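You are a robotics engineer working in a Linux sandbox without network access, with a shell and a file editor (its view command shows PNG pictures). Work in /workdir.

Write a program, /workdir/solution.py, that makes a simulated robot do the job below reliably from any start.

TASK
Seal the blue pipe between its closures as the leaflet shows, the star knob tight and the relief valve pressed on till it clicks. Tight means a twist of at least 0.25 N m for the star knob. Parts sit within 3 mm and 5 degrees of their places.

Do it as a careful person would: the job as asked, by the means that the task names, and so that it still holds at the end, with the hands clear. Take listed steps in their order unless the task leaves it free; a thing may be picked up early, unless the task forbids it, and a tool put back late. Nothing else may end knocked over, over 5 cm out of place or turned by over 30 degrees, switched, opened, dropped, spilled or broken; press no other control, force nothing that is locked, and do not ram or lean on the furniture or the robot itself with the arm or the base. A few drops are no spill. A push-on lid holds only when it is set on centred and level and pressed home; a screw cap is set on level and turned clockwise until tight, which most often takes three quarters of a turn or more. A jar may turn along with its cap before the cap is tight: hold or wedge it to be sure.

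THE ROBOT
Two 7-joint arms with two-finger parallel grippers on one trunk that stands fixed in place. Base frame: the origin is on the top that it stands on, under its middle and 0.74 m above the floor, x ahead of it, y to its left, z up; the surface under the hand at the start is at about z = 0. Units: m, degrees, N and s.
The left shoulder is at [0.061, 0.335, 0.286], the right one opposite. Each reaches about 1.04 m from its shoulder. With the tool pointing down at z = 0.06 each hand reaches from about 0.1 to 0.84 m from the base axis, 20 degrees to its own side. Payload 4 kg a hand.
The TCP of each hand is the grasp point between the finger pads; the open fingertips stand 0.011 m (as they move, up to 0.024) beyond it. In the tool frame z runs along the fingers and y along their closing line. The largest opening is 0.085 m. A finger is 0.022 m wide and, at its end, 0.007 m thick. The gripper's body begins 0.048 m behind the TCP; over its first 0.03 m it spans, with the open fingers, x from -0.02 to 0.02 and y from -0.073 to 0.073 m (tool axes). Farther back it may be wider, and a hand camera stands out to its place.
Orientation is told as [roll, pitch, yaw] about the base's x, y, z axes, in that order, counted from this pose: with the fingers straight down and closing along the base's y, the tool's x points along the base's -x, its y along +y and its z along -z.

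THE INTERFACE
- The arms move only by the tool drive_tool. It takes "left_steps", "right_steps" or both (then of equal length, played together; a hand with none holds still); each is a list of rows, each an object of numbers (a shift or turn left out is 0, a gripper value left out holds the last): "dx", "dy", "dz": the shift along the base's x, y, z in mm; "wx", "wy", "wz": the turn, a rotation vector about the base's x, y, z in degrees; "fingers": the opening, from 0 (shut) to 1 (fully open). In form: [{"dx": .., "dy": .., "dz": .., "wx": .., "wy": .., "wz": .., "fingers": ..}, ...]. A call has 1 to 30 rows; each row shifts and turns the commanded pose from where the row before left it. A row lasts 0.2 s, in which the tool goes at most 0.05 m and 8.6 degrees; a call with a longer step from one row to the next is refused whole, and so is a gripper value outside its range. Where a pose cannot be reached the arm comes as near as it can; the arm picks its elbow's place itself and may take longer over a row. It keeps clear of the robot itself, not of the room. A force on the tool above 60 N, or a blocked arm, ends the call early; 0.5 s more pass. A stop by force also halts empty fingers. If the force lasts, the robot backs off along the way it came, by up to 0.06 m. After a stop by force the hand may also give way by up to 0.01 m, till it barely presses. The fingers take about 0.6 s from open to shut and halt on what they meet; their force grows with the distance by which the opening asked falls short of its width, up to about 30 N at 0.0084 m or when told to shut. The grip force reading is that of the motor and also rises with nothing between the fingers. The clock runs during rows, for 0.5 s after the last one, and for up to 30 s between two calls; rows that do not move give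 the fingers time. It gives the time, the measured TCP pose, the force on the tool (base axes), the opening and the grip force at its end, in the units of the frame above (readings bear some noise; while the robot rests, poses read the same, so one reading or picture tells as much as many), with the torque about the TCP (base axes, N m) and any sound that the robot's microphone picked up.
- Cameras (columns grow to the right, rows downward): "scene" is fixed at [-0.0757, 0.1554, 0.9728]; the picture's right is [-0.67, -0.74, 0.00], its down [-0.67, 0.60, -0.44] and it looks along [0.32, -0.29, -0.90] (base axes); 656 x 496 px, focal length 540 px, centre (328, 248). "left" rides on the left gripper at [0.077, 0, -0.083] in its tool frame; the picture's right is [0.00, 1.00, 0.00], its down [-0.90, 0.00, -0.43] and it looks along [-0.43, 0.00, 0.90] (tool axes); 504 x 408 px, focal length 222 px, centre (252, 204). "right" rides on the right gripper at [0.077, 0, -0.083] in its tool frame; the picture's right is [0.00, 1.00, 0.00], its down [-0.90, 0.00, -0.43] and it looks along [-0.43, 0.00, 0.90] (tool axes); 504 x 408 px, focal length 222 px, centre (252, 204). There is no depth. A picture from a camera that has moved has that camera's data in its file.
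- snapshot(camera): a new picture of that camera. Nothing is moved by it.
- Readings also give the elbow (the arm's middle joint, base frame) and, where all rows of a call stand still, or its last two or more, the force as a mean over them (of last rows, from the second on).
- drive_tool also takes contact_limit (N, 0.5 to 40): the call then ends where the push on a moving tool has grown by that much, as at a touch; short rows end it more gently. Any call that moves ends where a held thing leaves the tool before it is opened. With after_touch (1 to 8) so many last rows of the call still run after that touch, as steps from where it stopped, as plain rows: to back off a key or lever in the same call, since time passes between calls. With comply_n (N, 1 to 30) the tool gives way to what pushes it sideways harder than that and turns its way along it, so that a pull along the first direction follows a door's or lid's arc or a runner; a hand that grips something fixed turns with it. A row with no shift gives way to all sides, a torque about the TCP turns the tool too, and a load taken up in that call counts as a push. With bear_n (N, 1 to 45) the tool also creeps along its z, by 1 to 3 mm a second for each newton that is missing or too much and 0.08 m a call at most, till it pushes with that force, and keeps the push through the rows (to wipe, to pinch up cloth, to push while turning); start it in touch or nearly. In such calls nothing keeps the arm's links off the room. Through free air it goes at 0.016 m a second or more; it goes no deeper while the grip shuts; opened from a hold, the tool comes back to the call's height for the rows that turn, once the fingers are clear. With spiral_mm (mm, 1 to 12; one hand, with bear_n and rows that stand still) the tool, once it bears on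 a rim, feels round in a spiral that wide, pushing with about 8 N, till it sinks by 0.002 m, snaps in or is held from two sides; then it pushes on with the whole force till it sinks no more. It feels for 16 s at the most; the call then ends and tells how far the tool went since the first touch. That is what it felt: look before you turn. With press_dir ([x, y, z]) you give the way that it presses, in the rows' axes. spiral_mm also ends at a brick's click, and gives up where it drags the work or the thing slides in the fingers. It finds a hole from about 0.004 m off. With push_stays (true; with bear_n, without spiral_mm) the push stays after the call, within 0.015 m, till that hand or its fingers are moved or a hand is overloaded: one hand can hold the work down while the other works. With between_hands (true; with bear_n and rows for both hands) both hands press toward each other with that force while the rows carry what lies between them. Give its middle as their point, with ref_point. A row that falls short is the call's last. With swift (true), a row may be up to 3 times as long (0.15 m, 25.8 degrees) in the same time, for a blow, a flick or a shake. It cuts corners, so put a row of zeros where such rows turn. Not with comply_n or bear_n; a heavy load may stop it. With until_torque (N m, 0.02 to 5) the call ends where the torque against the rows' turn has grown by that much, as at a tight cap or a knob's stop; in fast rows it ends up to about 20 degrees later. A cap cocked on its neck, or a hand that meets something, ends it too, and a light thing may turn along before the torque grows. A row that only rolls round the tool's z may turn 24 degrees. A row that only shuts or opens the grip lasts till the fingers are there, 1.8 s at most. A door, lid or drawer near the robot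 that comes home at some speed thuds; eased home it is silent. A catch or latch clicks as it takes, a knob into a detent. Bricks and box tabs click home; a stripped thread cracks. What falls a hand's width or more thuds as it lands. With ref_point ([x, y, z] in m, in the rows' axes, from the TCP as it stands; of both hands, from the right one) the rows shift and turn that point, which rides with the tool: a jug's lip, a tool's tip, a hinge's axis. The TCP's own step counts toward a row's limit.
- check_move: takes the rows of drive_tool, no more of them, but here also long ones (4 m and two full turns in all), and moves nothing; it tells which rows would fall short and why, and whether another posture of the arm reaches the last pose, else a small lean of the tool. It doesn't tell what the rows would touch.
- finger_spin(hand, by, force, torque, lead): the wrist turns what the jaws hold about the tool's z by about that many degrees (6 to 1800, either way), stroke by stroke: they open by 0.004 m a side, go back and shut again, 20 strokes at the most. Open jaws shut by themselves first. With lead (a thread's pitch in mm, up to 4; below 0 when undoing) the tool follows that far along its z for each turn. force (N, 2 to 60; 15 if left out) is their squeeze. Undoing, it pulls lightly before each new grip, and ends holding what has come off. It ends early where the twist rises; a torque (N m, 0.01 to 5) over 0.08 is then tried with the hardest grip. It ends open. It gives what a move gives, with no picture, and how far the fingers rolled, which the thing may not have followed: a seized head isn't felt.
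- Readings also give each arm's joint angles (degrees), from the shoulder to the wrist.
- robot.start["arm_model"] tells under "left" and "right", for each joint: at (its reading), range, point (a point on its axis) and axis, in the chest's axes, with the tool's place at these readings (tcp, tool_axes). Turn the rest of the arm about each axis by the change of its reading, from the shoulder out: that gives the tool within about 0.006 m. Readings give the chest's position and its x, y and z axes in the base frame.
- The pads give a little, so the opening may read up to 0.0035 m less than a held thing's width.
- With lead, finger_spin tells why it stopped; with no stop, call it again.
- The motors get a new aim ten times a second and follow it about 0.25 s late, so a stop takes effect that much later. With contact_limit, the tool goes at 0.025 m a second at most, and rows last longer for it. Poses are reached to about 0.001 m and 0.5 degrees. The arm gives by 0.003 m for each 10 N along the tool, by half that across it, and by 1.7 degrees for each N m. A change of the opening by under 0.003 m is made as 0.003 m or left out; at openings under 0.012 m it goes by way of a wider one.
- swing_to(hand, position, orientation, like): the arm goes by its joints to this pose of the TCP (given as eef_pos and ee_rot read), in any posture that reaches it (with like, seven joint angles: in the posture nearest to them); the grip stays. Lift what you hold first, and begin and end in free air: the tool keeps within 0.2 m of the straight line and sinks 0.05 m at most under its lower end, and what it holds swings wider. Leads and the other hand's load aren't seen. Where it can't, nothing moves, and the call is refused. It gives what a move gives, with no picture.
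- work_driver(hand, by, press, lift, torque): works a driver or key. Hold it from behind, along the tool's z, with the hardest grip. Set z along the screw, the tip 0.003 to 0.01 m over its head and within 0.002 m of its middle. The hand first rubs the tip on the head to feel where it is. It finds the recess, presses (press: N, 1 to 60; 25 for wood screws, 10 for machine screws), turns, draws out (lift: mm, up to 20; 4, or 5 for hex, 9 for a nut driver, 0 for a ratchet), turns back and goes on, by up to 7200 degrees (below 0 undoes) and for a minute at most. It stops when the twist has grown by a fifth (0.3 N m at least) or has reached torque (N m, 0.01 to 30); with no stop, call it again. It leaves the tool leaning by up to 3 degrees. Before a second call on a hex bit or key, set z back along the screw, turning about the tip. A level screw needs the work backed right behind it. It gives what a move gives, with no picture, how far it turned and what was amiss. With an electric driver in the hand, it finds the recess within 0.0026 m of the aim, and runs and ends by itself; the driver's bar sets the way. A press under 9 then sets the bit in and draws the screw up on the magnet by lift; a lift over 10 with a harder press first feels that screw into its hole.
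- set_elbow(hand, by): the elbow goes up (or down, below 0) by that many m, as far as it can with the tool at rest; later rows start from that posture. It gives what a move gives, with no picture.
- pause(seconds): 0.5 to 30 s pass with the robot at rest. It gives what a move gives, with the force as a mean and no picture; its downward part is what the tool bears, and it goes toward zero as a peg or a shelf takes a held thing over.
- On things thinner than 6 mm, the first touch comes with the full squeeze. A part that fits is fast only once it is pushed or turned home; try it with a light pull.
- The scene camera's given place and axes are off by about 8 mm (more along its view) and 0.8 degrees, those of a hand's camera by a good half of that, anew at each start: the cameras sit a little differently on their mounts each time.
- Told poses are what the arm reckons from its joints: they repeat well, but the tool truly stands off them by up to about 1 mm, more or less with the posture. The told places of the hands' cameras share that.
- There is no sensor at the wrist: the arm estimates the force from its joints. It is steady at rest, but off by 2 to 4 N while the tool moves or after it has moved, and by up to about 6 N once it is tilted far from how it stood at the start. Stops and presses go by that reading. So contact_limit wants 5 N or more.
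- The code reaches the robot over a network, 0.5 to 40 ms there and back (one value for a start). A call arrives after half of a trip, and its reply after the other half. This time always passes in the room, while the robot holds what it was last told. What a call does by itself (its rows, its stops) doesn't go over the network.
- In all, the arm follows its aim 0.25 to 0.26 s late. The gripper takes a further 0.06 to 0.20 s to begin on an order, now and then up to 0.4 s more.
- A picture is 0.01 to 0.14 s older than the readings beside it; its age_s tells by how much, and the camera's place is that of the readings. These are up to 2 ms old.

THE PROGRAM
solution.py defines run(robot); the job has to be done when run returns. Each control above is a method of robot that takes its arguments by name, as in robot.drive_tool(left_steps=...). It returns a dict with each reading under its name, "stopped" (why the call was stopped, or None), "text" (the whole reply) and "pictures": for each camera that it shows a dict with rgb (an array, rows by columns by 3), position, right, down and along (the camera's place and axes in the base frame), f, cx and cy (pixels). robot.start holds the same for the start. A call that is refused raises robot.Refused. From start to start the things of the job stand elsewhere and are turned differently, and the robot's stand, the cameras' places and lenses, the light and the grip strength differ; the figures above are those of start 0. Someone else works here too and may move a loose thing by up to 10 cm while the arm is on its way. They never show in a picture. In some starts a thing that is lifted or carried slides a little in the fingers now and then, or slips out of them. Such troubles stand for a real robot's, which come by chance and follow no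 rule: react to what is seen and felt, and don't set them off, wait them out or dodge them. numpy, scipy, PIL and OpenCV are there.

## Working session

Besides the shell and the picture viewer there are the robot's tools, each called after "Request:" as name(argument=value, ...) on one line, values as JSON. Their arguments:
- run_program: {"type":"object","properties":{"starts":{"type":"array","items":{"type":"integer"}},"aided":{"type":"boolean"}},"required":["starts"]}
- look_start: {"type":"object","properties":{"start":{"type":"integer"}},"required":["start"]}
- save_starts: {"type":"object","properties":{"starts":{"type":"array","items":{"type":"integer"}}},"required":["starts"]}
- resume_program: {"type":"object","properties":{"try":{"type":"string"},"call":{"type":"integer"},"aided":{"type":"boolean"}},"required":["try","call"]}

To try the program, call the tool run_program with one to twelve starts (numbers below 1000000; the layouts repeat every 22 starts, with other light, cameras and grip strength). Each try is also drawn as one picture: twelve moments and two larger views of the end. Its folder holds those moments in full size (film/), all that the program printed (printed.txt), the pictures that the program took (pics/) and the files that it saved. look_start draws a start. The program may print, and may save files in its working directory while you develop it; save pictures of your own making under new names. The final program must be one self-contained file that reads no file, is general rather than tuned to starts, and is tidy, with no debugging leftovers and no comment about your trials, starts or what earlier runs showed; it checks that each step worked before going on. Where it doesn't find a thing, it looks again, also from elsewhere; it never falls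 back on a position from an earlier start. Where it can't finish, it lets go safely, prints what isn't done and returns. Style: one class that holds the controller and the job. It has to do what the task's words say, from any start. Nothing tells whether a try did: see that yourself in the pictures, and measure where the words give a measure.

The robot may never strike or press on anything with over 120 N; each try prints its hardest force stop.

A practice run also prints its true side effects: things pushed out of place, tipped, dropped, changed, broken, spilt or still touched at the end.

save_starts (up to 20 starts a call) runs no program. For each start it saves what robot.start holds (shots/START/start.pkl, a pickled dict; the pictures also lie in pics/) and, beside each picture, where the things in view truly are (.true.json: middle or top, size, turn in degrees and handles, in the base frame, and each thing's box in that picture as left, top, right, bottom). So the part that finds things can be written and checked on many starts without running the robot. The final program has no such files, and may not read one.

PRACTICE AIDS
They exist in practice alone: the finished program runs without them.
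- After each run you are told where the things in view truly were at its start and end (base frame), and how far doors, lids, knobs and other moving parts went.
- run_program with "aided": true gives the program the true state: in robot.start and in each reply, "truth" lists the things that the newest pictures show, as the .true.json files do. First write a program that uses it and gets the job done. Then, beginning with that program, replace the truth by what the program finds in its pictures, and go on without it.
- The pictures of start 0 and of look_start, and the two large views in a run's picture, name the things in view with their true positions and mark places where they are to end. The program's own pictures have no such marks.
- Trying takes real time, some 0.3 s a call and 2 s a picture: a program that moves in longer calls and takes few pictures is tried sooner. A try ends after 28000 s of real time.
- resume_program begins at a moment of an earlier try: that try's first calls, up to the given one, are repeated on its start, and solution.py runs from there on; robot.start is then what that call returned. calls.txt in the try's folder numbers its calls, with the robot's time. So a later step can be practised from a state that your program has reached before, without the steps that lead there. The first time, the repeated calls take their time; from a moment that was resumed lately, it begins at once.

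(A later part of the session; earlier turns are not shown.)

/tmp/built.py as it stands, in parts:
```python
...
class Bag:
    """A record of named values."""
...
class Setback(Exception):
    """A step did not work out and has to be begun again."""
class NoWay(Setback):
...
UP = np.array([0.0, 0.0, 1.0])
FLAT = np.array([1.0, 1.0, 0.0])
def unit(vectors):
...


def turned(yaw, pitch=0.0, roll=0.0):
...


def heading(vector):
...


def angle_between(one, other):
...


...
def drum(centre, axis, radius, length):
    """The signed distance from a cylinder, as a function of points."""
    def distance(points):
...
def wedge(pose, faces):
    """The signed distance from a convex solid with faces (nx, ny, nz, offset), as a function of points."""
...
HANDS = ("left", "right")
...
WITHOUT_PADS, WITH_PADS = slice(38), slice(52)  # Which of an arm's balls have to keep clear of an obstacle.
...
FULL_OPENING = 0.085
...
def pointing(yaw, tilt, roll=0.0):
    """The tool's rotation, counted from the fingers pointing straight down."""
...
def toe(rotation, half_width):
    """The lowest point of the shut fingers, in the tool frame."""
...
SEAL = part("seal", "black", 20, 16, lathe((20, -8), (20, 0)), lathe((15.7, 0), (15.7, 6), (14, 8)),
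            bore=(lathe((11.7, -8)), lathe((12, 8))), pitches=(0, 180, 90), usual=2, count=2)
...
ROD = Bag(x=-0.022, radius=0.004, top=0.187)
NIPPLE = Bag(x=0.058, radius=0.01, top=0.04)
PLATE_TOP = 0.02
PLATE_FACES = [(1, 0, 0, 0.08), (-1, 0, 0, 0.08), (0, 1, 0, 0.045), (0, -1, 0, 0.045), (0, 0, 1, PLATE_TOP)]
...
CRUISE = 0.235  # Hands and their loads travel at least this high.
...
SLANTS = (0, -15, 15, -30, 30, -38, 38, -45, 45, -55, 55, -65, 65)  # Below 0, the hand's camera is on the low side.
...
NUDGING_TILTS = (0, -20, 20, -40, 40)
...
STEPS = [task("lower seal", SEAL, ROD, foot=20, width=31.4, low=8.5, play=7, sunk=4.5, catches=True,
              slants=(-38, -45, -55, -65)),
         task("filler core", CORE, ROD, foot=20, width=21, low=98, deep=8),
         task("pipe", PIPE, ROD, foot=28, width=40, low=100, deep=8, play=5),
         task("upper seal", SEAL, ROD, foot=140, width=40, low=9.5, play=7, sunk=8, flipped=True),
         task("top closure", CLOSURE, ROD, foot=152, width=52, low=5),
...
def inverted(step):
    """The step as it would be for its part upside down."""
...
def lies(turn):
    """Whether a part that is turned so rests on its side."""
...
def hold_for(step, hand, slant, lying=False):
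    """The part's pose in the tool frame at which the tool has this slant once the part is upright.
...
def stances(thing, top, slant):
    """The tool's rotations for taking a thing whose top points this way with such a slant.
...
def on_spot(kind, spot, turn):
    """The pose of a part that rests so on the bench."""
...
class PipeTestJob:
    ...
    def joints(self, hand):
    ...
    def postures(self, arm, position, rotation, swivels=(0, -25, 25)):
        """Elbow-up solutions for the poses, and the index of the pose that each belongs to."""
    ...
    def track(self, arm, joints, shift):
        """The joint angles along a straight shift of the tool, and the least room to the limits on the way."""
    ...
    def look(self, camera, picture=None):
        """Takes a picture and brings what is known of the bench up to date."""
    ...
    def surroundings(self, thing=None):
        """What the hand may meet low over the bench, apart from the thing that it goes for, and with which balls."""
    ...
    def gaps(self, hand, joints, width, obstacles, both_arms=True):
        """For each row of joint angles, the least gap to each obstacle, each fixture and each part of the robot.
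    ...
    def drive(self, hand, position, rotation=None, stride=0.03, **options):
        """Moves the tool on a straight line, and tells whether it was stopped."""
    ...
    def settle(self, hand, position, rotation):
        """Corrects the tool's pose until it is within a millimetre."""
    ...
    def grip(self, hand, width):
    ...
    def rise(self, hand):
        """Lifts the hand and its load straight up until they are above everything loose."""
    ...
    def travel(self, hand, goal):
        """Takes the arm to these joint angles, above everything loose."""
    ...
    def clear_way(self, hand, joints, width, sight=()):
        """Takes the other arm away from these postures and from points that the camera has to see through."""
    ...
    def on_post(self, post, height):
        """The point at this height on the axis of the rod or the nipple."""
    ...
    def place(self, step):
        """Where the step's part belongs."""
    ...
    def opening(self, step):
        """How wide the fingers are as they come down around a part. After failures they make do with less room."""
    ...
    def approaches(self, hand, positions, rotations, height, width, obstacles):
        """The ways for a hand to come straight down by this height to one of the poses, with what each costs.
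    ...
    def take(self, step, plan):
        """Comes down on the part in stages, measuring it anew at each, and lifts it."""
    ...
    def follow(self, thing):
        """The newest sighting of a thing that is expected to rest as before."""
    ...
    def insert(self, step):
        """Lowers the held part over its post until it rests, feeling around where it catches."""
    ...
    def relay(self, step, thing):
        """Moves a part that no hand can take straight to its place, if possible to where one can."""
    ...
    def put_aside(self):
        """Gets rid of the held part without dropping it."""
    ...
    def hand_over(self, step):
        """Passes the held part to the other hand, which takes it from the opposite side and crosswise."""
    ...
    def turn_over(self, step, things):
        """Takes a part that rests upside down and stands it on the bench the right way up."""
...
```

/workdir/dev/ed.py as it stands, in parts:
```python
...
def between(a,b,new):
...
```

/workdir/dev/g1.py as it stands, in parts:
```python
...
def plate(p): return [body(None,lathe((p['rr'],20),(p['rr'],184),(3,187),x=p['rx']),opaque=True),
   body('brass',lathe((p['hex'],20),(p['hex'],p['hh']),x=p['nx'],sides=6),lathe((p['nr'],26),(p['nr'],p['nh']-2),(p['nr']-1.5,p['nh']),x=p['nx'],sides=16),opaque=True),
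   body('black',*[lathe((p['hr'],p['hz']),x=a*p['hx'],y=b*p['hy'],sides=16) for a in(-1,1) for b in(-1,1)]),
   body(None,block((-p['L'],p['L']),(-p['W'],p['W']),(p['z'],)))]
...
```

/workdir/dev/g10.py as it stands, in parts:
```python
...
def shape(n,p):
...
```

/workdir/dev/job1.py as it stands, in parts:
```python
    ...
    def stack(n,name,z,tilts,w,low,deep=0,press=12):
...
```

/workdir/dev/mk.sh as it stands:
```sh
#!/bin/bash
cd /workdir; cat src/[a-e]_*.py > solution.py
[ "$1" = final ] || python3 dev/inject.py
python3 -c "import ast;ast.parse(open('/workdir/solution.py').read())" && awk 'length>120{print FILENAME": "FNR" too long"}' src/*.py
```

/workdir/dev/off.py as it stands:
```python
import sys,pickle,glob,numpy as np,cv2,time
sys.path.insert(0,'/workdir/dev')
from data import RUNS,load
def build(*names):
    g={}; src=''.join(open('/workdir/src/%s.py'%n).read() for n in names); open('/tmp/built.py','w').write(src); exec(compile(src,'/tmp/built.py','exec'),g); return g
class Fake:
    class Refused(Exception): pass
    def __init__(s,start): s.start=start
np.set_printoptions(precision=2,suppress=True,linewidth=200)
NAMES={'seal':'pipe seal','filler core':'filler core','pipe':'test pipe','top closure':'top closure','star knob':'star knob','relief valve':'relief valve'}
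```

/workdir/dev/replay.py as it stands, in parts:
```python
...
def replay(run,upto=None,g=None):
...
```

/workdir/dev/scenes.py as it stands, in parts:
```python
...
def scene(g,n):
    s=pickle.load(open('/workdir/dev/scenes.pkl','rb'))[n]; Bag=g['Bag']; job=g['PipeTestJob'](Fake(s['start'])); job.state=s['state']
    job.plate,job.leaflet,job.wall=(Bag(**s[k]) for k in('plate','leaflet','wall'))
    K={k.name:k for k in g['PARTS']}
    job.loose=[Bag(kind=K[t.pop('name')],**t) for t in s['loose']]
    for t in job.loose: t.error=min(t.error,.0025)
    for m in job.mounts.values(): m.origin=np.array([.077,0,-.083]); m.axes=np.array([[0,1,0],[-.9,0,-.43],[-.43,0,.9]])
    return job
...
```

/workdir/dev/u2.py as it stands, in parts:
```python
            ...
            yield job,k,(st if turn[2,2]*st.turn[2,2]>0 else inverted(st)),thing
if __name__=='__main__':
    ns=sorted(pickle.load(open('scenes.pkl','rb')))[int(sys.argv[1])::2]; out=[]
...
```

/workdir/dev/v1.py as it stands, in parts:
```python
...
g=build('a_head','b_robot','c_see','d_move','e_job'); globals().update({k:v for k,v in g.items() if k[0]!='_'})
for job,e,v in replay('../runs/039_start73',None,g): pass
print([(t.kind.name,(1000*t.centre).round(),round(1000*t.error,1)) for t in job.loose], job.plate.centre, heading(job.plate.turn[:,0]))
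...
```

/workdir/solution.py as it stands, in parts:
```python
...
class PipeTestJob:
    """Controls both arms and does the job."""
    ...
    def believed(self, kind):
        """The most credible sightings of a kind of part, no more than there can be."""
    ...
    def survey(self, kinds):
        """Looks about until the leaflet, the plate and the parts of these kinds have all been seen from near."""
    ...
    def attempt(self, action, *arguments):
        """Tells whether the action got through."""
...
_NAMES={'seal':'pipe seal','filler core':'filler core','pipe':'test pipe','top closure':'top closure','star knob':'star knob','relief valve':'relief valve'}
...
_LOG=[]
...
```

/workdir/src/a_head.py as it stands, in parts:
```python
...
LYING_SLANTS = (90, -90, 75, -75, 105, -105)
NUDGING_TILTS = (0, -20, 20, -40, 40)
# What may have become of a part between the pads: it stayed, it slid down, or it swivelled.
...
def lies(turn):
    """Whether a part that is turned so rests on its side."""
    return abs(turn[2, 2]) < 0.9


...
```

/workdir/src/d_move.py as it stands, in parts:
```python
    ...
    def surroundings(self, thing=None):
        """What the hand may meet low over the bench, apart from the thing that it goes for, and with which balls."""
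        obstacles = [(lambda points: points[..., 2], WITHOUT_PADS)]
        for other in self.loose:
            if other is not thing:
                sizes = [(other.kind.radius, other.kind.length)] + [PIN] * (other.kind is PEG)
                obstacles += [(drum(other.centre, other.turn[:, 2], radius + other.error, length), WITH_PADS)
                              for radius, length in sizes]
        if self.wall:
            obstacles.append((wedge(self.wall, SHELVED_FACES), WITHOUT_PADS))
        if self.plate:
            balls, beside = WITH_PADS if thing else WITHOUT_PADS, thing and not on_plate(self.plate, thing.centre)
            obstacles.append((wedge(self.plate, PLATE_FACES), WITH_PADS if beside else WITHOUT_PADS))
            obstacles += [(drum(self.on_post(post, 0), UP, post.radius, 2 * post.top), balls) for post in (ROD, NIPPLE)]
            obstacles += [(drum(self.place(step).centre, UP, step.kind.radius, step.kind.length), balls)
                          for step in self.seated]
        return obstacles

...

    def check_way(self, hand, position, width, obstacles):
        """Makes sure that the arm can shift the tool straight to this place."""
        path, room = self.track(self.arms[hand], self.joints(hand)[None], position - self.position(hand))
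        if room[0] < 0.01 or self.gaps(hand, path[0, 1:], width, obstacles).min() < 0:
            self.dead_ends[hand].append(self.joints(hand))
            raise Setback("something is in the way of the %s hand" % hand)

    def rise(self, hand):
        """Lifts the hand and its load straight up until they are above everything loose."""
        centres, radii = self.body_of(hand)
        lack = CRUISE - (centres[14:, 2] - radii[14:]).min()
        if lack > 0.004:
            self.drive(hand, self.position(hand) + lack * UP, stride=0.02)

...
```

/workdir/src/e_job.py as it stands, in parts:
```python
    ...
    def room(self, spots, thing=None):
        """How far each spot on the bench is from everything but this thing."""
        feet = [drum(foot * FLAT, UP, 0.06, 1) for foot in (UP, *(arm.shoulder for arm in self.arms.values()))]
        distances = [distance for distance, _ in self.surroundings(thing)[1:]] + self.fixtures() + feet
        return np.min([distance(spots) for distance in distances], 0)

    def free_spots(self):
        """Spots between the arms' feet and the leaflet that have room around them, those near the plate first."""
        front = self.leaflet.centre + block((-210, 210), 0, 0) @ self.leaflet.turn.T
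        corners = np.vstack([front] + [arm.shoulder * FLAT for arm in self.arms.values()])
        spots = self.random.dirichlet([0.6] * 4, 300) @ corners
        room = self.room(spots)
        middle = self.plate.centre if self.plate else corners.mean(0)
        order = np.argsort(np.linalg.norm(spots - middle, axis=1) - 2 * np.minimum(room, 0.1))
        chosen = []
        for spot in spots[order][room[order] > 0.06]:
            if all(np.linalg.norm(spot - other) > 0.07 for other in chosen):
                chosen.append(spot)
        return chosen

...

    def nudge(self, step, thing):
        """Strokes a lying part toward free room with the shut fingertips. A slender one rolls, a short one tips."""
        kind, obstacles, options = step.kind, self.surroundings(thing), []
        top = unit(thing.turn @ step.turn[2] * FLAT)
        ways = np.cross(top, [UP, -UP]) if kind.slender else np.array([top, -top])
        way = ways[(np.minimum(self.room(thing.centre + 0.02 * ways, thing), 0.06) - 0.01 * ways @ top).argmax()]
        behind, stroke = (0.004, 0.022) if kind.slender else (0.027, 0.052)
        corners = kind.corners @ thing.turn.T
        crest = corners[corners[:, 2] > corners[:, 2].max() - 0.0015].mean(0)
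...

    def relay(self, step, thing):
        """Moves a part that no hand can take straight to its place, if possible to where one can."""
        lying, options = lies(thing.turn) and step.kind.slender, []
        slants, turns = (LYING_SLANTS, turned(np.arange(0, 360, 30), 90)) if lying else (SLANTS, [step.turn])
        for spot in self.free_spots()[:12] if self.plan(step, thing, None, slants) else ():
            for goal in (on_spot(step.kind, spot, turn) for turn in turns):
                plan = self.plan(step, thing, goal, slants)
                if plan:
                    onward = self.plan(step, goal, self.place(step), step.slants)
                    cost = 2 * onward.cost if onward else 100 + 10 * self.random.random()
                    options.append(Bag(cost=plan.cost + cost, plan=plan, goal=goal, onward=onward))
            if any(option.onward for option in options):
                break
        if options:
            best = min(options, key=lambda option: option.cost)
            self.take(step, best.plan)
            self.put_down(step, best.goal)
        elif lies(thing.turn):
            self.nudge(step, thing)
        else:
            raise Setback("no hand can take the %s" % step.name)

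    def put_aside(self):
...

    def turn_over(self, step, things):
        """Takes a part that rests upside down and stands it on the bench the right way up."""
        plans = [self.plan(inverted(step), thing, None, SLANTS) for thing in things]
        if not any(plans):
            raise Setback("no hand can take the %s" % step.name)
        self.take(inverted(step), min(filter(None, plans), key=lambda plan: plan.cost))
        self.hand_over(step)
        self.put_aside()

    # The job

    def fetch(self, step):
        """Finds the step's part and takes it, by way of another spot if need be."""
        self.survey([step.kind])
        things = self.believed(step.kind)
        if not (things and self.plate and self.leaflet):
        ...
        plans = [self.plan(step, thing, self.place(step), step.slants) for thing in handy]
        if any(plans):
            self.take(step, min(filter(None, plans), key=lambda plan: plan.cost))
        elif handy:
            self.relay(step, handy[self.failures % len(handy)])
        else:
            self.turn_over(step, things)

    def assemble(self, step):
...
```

```bash
cd /workdir; rm -rf /tmp/src_039; cp -r src /tmp/src_039; cat > /tmp/e1.py <<'E'
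import sys
sys.path.insert(0,'/workdir/dev'); from ed import *
sub('''    """Whether a part that is turned so rests on its side."""
    return abs(turn[2, 2]) < 0.9
''','''    """Whether a part that is turned so rests on its side or leans."""
    return abs(turn[2, 2]) < 0.97
''')
sub('''                obstacles += [(drum(other.centre, other.turn[:, 2], radius + other.error, length), WITH_PADS)
''','''                obstacles += [(drum(other.centre, other.turn[:, 2], radius + min(other.error, 0.01), length), WITH_PADS)
''')
between('''    def check_way(self''','''    def rise(self''','''    def way_free(self, hand, joints, shift, width, obstacles, both_arms=True):
        """Whether the arm can make this straight shift of the tool from these joint angles."""
        path, room = self.track(self.arms[hand], joints[None], shift)
        return room[0] > 0.01 and self.gaps(hand, path[0, 1:], width, obstacles, both_arms).min() > 0

    def check_way(self, hand, position, width, obstacles):
        """Makes sure that the arm can shift the tool straight to this place."""
        if not self.way_free(hand, self.joints(hand), position - self.position(hand), width, obstacles):
            self.dead_ends[hand].append(self.joints(hand))
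            raise Setback("something is in the way of the %s hand" % hand)

''')
sub('''        """How far each spot on the bench is from everything but this thing."""''','''        """How far the spots on the bench are from each thing but this one."""''')
sub('''        return np.min([distance(spots) for distance in distances], 0)
''','''        return np.stack([distance(spots) for distance in distances], 1)
''')
sub('''        room = self.room(spots)
''','''        room = self.room(spots).min(1)
''')
between('''    def nudge(self''','''    def relay(self''','''    def strokes(self, thing):
        """The strokes of the shut fingertips that move a part toward free room, their starts counted from its middle.

        A slender part that lies is rolled, a short one on its rim is tipped, and any other is pushed at its foot.
        """
        kind, axis, corners = thing.kind, thing.turn[:, 2], thing.kind.corners @ thing.turn.T
        on_side, crest = abs(axis[2]) < 0.5, corners[:, 2].max()
        rolls = on_side and kind.slender
        for yaw in (90, 270) if rolls else range(0, 360, 180 if on_side else 20):
            way = turned(heading(axis) + yaw)[:, 0]
            shift = way * (0.022 if rolls else 0.055)
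            line = thing.centre + np.linspace(0, 0.8, 5)[:, None] * shift
            room = self.room(line, thing)
            if rolls:
                starts = [(crest + 0.01) * UP + along * kind.length * axis - 0.004 * way for along in (0, 0.3, -0.3)]
            else:
                behind = ((corners @ way).min() - 0.016) * way
                floor = PLATE_TOP * (wedge(self.plate, PLATE_FACES[:4])(line + behind).min() < 0.014)
                height = max(floor + 0.005 - thing.centre[2], crest - 0.006 if on_side else -1)
                starts = [behind + height * UP] * int(height < crest - 0.004)
            if np.all(room > np.minimum(room[0], kind.radius) - 0.002):
                cost = 3 * np.exp(-room[-1] / 0.04).sum()
                yield from (Bag(start=start, shift=shift, rolls=rolls, cost=cost) for start in starts)

    def plan_nudge(self, thing):
        """The best stroke that a hand can make, or None."""
        obstacles, options = self.surroundings(thing), []
        itself = (drum(thing.centre, thing.turn[:, 2], thing.kind.radius, thing.kind.length), WITH_PADS)
        for stroke, hand in product(self.strokes(thing), HANDS):
            yaws, tilts = np.meshgrid(heading(stroke.shift) + np.arange(0, 360, 30), NUDGING_TILTS)
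            rotations = pointing(yaws.ravel(), tilts.ravel())
            starts = [thing.centre + stroke.start - rotation @ toe(rotation, 0.007) for rotation in rotations]
            for way in self.approaches(hand, np.array(starts), rotations, CRUISE, 0, obstacles + [itself]):
                way.cost += stroke.cost + angle_between(way.rotation[:, 2], -UP) / 30
                options.append(Bag(hand=hand, stroke=stroke, **vars(way)))
        return next((option for option in sorted(options, key=lambda option: option.cost)
                     if self.way_free(option.hand, option.path[0], option.stroke.shift, 0, obstacles, False)), None)

    def nudge(self, thing):
        """Moves a part that no hand can take with the shut fingertips."""
        plan = self.plan_nudge(thing)
        if not plan:
            raise Setback("no hand gets to the %s" % thing.kind.name)
        hand, rotation, stroke = plan.hand, plan.rotation, plan.stroke
        self.clear_way(hand, plan.path[[0, -1]], FULL_OPENING)
        self.grip(hand, 0)
        self.travel(hand, plan.path[-1])
        for height in (0.1, 0.0):
            self.look(hand)
            thing = self.follow(thing)
            position = thing.centre + stroke.start - rotation @ toe(rotation, 0.007)
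            self.check_way(hand, position, 0, self.surroundings(thing))
            if self.drive(hand, position + height * UP, rotation, **({} if height else {"contact_limit": 8})):
                raise Setback(self.state["stopped"])
        for start in (position, position + stroke.shift / 2)[:1 + stroke.rolls]:
            self.check_way(hand, start + stroke.shift, 0, self.surroundings(thing))
            self.settle(hand, start, rotation)
            if stroke.rolls:
                self.drive(hand, start - 0.014 * UP, stride=0.002, contact_limit=5)
                self.drive(hand, self.position(hand) - 0.002 * UP)
            self.drive(hand, self.position(hand) + stroke.shift, stride=0.002, contact_limit=10)
            self.drive(hand, self.position(hand) + 0.01 * UP - 0.2 * stroke.shift * (not stroke.rolls), stride=0.003)
        self.loose.remove(thing)
        self.search_around = thing.centre + stroke.shift
        self.drive(hand, position + 0.03 * UP)
        self.rise(hand)
        self.grip(hand, FULL_OPENING)
        self.look(hand)

''')
sub('''        elif lies(thing.turn):
            self.nudge(step, thing)
        else:
            raise Setback("no hand can take the %s" % step.name)
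''','''        else:
            self.nudge(thing)
''')
between('''    def turn_over(self''','''    # The job''','''    def turn_over(self, step, thing):
        """Takes a part that rests upside down and stands it on the bench the right way up."""
        plan = self.plan(inverted(step), thing, None, SLANTS)
        if plan:
            self.take(inverted(step), plan)
            self.hand_over(step)
            self.put_aside()
        else:
            self.nudge(thing)

''')
sub('''        if any(plans):
            self.take(step, min(filter(None, plans), key=lambda plan: plan.cost))
        elif handy:
            self.relay(step, handy[self.failures % len(handy)])
        else:
            self.turn_over(step, things)
''','''        thing = (handy + [thing for thing in things if thing not in handy])[self.failures // 2 % len(things)]
        if any(plans):
            self.take(step, min(filter(None, plans), key=lambda plan: plan.cost))
        elif thing in handy:
            self.relay(step, thing)
        else:
            self.turn_over(step, thing)
''')
sub('''NUDGING_TILTS = (0, -20, 20, -40, 40)''','''NUDGING_TILTS = (0, -20, 20, -35, 35, -50, 50)''')
E
python3 /tmp/e1.py; dev/mk.sh; cat > dev/v2.py <<'E'
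from u2 import *
import u2
from replay import replay
from scenes import scene
def cases(n,count,seed=0):
    rnd=np.random.default_rng([n,seed])
    for k in (0,3,4,5):
        for _ in range(count):
            job=scene(g,n); st=STEPS[k]
            for s in STEPS[:k+1]:
                t=max((t for t in job.loose if t.kind is s.kind),key=lambda t:t.turn[2,2]*s.turn[2,2]); job.loose.remove(t)
            job.seated=STEPS[:k]
            while 1:
                p=(t.centre+rnd.random()**2*(job.on_post(ROD,0)-t.centre)+rnd.normal(size=3)*.04)*FLAT
                if p[0]>-.08 and job.room(p[None]+.008*UP).min()>st.kind.radius: break
            turn=turned(rnd.random()*360,180*(rnd.random()<.5))
            thing=on_spot(st.kind,p,turn); thing.error=.002; job.loose.append(thing)
            yield job,k,(st if turn[2,2]*st.turn[2,2]>0 else inverted(st)),thing
C=[(5,15),(5,42),(12,4),(12,29),(12,39),(17,36),(17,42),(17,45),(17,46),(2,1),(2,21)]
def all_cases():
    for job,e,v in replay('../runs/039_start73',None,g): pass
    yield (73,0),job,0,STEPS[0],min((t for t in job.loose if t.kind is SEAL),key=lambda t:np.linalg.norm(t.centre-(.082,-.043,0)))
    for n,i in C:
        for j,c in enumerate(cases(n,12)):
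            if j==i: yield (n,i),*c; break
    job=scene(g,12); job.loose=[t for t in job.loose if t.kind is not SEAL]
    t=on_spot(SEAL,np.array([-.016,.123,0]),turned(0,180)); t.error=.002; job.loose.append(t); yield (56,0),job,0,STEPS[3],t
if __name__=='__main__':
  for c,job,k,st,thing in all_cases():
    job.failures=2; out=[(1000*thing.centre[:2]).round()]
    for _ in range(4):
        if any(job.plan(st,thing,None,[s]) for s in SLANTS): out.append('TAKE'); break
        t=time.process_time(); p=job.plan_nudge(thing)
        if not p: out.append('stuck'); break
        thing.centre=thing.centre+.85*p.stroke.shift; out.append((p.hand,round(p.cost,1),round(angle_between(p.rotation[:,2],-UP)),round(heading(p.stroke.shift)),'%.1fs'%(time.process_time()-t)))
    print(c,st.name,out,flush=True)
E
cd dev; python3 v2.py
```

```text
(73, 0) lower seal [array([ 82., -43.]), 'stuck']
(5, 15) upper seal [array([97.,  9.]), 'stuck']
(5, 42) star knob [array([231.,  60.]), ('left', np.float64(9.8), 50, -66, '0.8s'), 'TAKE']
(12, 4) lower seal [array([65., 62.]), ('right', np.float64(5.0), 35, -60, '4.3s'), 'stuck']
(12, 29) top closure [array([109.,  16.]), 'stuck']
(12, 39) star knob [array([100.,  13.]), 'stuck']
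(17, 36) star knob [array([92., 13.]), ('left', np.float64(5.1), 35, -100, '4.4s'), ('left', np.float64(4.2), 35, 80, '5.2s'), ('right', np.float64(4.6), 35, -100, '4.7s'), ('left', np.float64(4.1), 35, 80, '5.0s')]
(17, 42) star knob [array([80., 15.]), 'stuck']
(17, 45) star knob [array([33., 76.]), 'stuck']
(17, 46) star knob [array([66., 64.]), ('left', np.float64(5.6), 50, 160, '4.4s'), 'stuck']
(2, 1) upper seal [array([ 66., 249.]), ('left', np.float64(7.1), 50, 2, '2.5s'), 'stuck']
(2, 21) lower seal [array([ 79., -25.]), ('left', np.float64(6.4), 35, 80, '4.3s'), 'stuck']
(56, 0) upper seal [array([-16., 123.]), 'TAKE']
```

```bash
cd /workdir/dev; cat > v3.py <<'E'
from v2 import *
ims=[]
for c,job,k,st,thing in all_cases():
    S=1100; im=np.full((440,440,3),255,np.uint8); P=lambda p:(int(220-S*(p[1]-thing.centre[1])),int(220-S*(p[0]-thing.centre[0])))
    cv2.circle(im,P((0,0)),int(S*.06),(150,150,150),1); cv2.line(im,P((-.09,0)),P((.055,0)),(200,200,200),int(S*.072))
    for a in job.arms.values(): cv2.circle(im,P(a.shoulder),int(S*.055),(150,150,150),-1)
    cv2.polylines(im,[np.array([P(job.plate.centre+job.plate.turn@(x,y,0)) for x,y in((-.08,-.045),(.08,-.045),(.08,.045),(-.08,.045))])],True,(0,0,0),2)
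    cv2.circle(im,P(job.on_post(ROD,0)),int(S*(.004 if not k else .02)),(255,0,0),-1); cv2.circle(im,P(job.on_post(NIPPLE,0)),int(S*.01),(0,160,200),-1)
    for t in job.loose:
        cv2.circle(im,P(t.centre),int(S*t.kind.radius),(0,0,255) if t is thing else (0,140,0),2); cv2.putText(im,t.kind.name.split()[-1],P(t.centre),0,.4,(0,0,0))
    for s in job.strokes(thing): cv2.arrowedLine(im,P(thing.centre+s.start),P(thing.centre+s.start+s.shift),(200,0,200),1)
    cv2.putText(im,str(c)+st.name,(5,15),0,.5,(0,0,0)); cv2.rectangle(im,(0,0),(439,439),(0,0,0)); ims.append(im)
cv2.imwrite('/tmp/v3.png',np.vstack([np.hstack(ims[i:i+4]) for i in (0,4,8)]))
E
python3 v3.py
```

```text
(no output)
```

View /tmp/v3.png

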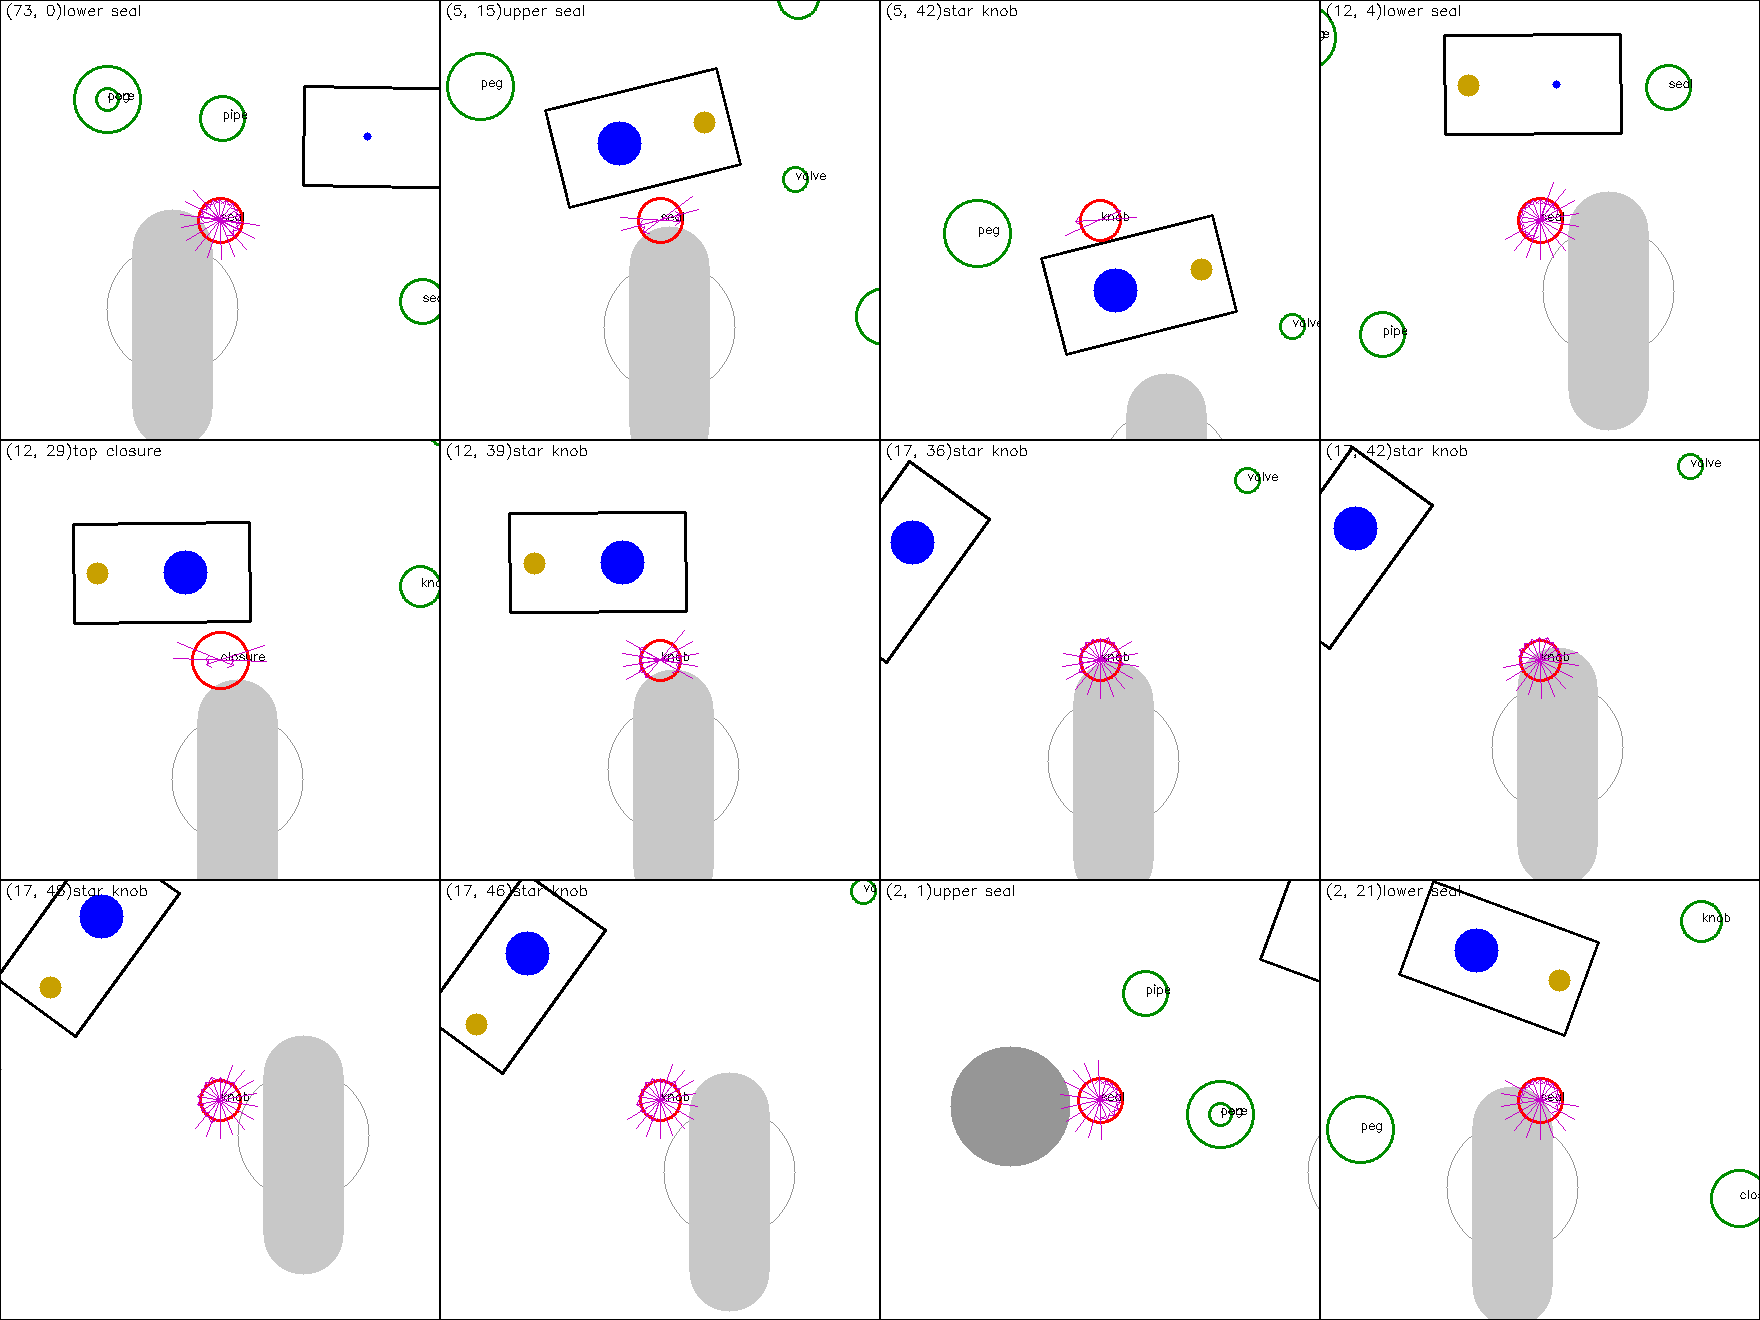

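```bash
cd /workdir/dev; cat > v4.py <<'E'
from v2 import *
for c,job,k,st,thing in all_cases():
    job.failures=2; obs=job.surroundings(thing); out={}
    for hand,slant in product(HANDS,SLANTS):
        rot=stances(thing,UP,slant); hold=hold_for(st,hand,slant); arm=job.arms[hand]
        j,ix=job.postures(arm,thing.centre-rot@hold.centre,rot)
        if not len(j): continue
        G=lambda p:job.gaps(hand,p.reshape(-1,7),job.opening(st),obs,False).reshape(*p.shape[:2],-1).min((1,2))
        n0=(G(j[:,None])>.003).sum()
        if n0: out[(hand[0],slant,'pose')]=int(n0)
        for d in (.03,.06):
            p1,r1=job.track(arm,j,-d*unit(rot[ix,:,2]*FLAT+1e-9)); p2,r2=job.track(arm,p1[:,-1],CRUISE*UP)
            n=((np.minimum(r1,r2)>.05)&(np.minimum(G(p1),G(p2))>.003)).sum()
            if n: out[(hand[0],slant,d)]=int(n)
    print(c,st.name,out,flush=True)
E
python3 v4.py
```

```text
(73, 0) lower seal {}
(5, 15) upper seal {}
(5, 42) star knob {}
(12, 4) lower seal {('l', 38, 'pose'): 5, ('l', 38, 0.03): 4, ('l', 45, 'pose'): 5, ('r', -30, 'pose'): 6, ('r', -30, 0.03): 6, ('r', -30, 0.06): 6, ('r', 30, 'pose'): 4, ('r', 30, 0.03): 4, ('r', 30, 0.06): 4, ('r', -38, 'pose'): 3, ('r', -38, 0.03): 2, ('r', -38, 0.06): 1, ('r', 38, 'pose'): 7, ('r', 38, 0.03): 7, ('r', 38, 0.06): 3, ('r', 45, 'pose'): 7, ('r', 45, 0.03): 2, ('r', 55, 'pose'): 2}
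(12, 29) top closure {}
(12, 39) star knob {}
(17, 36) star knob {('l', -30, 'pose'): 7, ('l', -30, 0.03): 7, ('l', -30, 0.06): 7, ('l', 30, 'pose'): 7, ('l', 30, 0.03): 7, ('l', 30, 0.06): 7, ('l', -38, 'pose'): 7, ('l', -38, 0.03): 7, ('l', -38, 0.06): 7, ('l', 38, 'pose'): 7, ('l', 38, 0.03): 7, ('l', 38, 0.06): 7, ('l', -45, 'pose'): 8, ('l', -45, 0.03): 7, ('l', -45, 0.06): 7, ('l', 45, 'pose'): 8, ('l', 45, 0.03): 7, ('l', 45, 0.06): 7, ('l', 55, 'pose'): 8, ('l', 55, 0.03): 7, ('l', 55, 0.06): 4, ('l', 65, 'pose'): 7, ('r', -30, 'pose'): 7, ('r', -30, 0.03): 7, ('r', -30, 0.06): 7, ('r', 30, 'pose'): 7, ('r', 30, 0.03): 7, ('r', 30, 0.06): 7, ('r', -38, 'pose'): 7, ('r', -38, 0.03): 7, ('r', -38, 0.06): 7, ('r', 38, 'pose'): 6, ('r', 38, 0.03): 6, ('r', 38, 0.06): 6, ('r', -45, 'pose'): 7, ('r', -45, 0.03): 7, ('r', -45, 0.06): 6, ('r', 45, 'pose'): 6, ('r', 45, 0.03): 6, ('r', 45, 0.06): 6, ('r', 55, 'pose'): 6, ('r', 55, 0.03): 6, ('r', 55, 0.06): 1, ('r', 65, 'pose'): 6}
(17, 42) star knob {('l', 55, 'pose'): 3, ('l', 55, 0.03): 3, ('r', 55, 'pose'): 4, ('r', 55, 0.03): 4}
(17, 45) star knob {}
(17, 46) star knob {('l', 55, 'pose'): 4, ('l', 55, 0.03): 3, ('l', 55, 0.06): 3, ('l', 65, 'pose'): 4, ('r', -15, 'pose'): 3, ('r', 30, 'pose'): 2, ('r', 55, 'pose'): 3, ('r', 55, 0.03): 3, ('r', 55, 0.06): 2, ('r', 65, 'pose'): 3}
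(2, 1) upper seal {}
(2, 21) lower seal {('l', -38, 'pose'): 3, ('l', -38, 0.03): 3, ('l', 38, 'pose'): 3, ('l', 38, 0.03): 3, ('l', 45, 'pose'): 3, ('l', 45, 0.03): 3, ('l', 55, 'pose'): 2, ('r', -38, 'pose'): 3, ('r', -38, 0.03): 3, ('r', 38, 'pose'): 3, ('r', 38, 0.03): 3, ('r', 45, 'pose'): 4, ('r', 45, 0.03): 3, ('r', 55, 'pose'): 5}
(56, 0) upper seal {('l', 15, 'pose'): 8, ('l', -30, 'pose'): 3, ('l', 30, 'pose'): 3, ('l', -45, 'pose'): 2, ('l', -45, 0.03): 1, ('l', -45, 0.06): 1, ('l', 45, 'pose'): 2, ('l', 45, 0.03): 1, ('l', 45, 0.06): 1, ('l', 55, 'pose'): 6, ('l', 55, 0.03): 3, ('l', 55, 0.06): 3, ('l', 65, 'pose'): 11, ('r', 0, 'pose'): 15, ('r', 0, 0.03): 1, ('r', -15, 'pose'): 7, ('r', -15, 0.03): 4, ('r', -15, 0.06): 2, ('r', 15, 'pose'): 11, ('r', 15, 0.03): 4, ('r', 15, 0.06): 2, ('r', -30, 'pose'): 15, ('r', -30, 0.03): 9, ('r', -30, 0.06): 9, ('r', 30, 'pose'): 15, ('r', 30, 0.03): 9, ('r', 30, 0.06): 9, ('r', -38, 'pose'): 13, ('r', -38, 0.03): 13, ('r', -38, 0.06): 8, ('r', 38, 'pose'): 13, ('r', 38, 0.03): 13, ('r', 38, 0.06): 13, ('r', -45, 'pose'): 9, ('r', -45, 0.03): 3, ('r', -45, 0.06): 3, ('r', 45, 'pose'): 14, ('r', 45, 0.03): 12, ('r', 45, 0.06): 12, ('r', 55, 'pose'): 15, ('r', 55, 0.03): 13, ('r', 55, 0.06): 9, ('r', 65, 'pose'): 11, ('r', 65, 0.03): 1, ('r', 65, 0.06): 1}
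```

```bash
cd /workdir; cat > dev/z_nudge.py <<'E'

# ---- test: nudge each part once before it is taken; skip tightening
_DONE2=set()
_old_fetch2=PipeTestJob.fetch
def _tr2(s,step,what): print('  TRUTH',what,[(x['name'],x['centre'],x.get('tilt')) for x in _LOG[-1]['truth'] or [] if x['name']==_NAMES[step.kind.name]])
def _fetch2(s,step):
    if step.name not in _DONE2:
        _DONE2.add(step.name); s.survey([step.kind]); _tr2(s,step,'before')
        things=s.believed(step.kind)
        if things and s.attempt(s.nudge,things[0]): _tr2(s,step,'nudged')
    _old_fetch2(s,step)
PipeTestJob.fetch=_fetch2
def _tighten(s,step): s.seated.append(step) if step not in s.seated else None
PipeTestJob.tighten=_tighten
E
dev/mk.sh; cat dev/z_nudge.py >> solution.py
```

```text
(no output)
```

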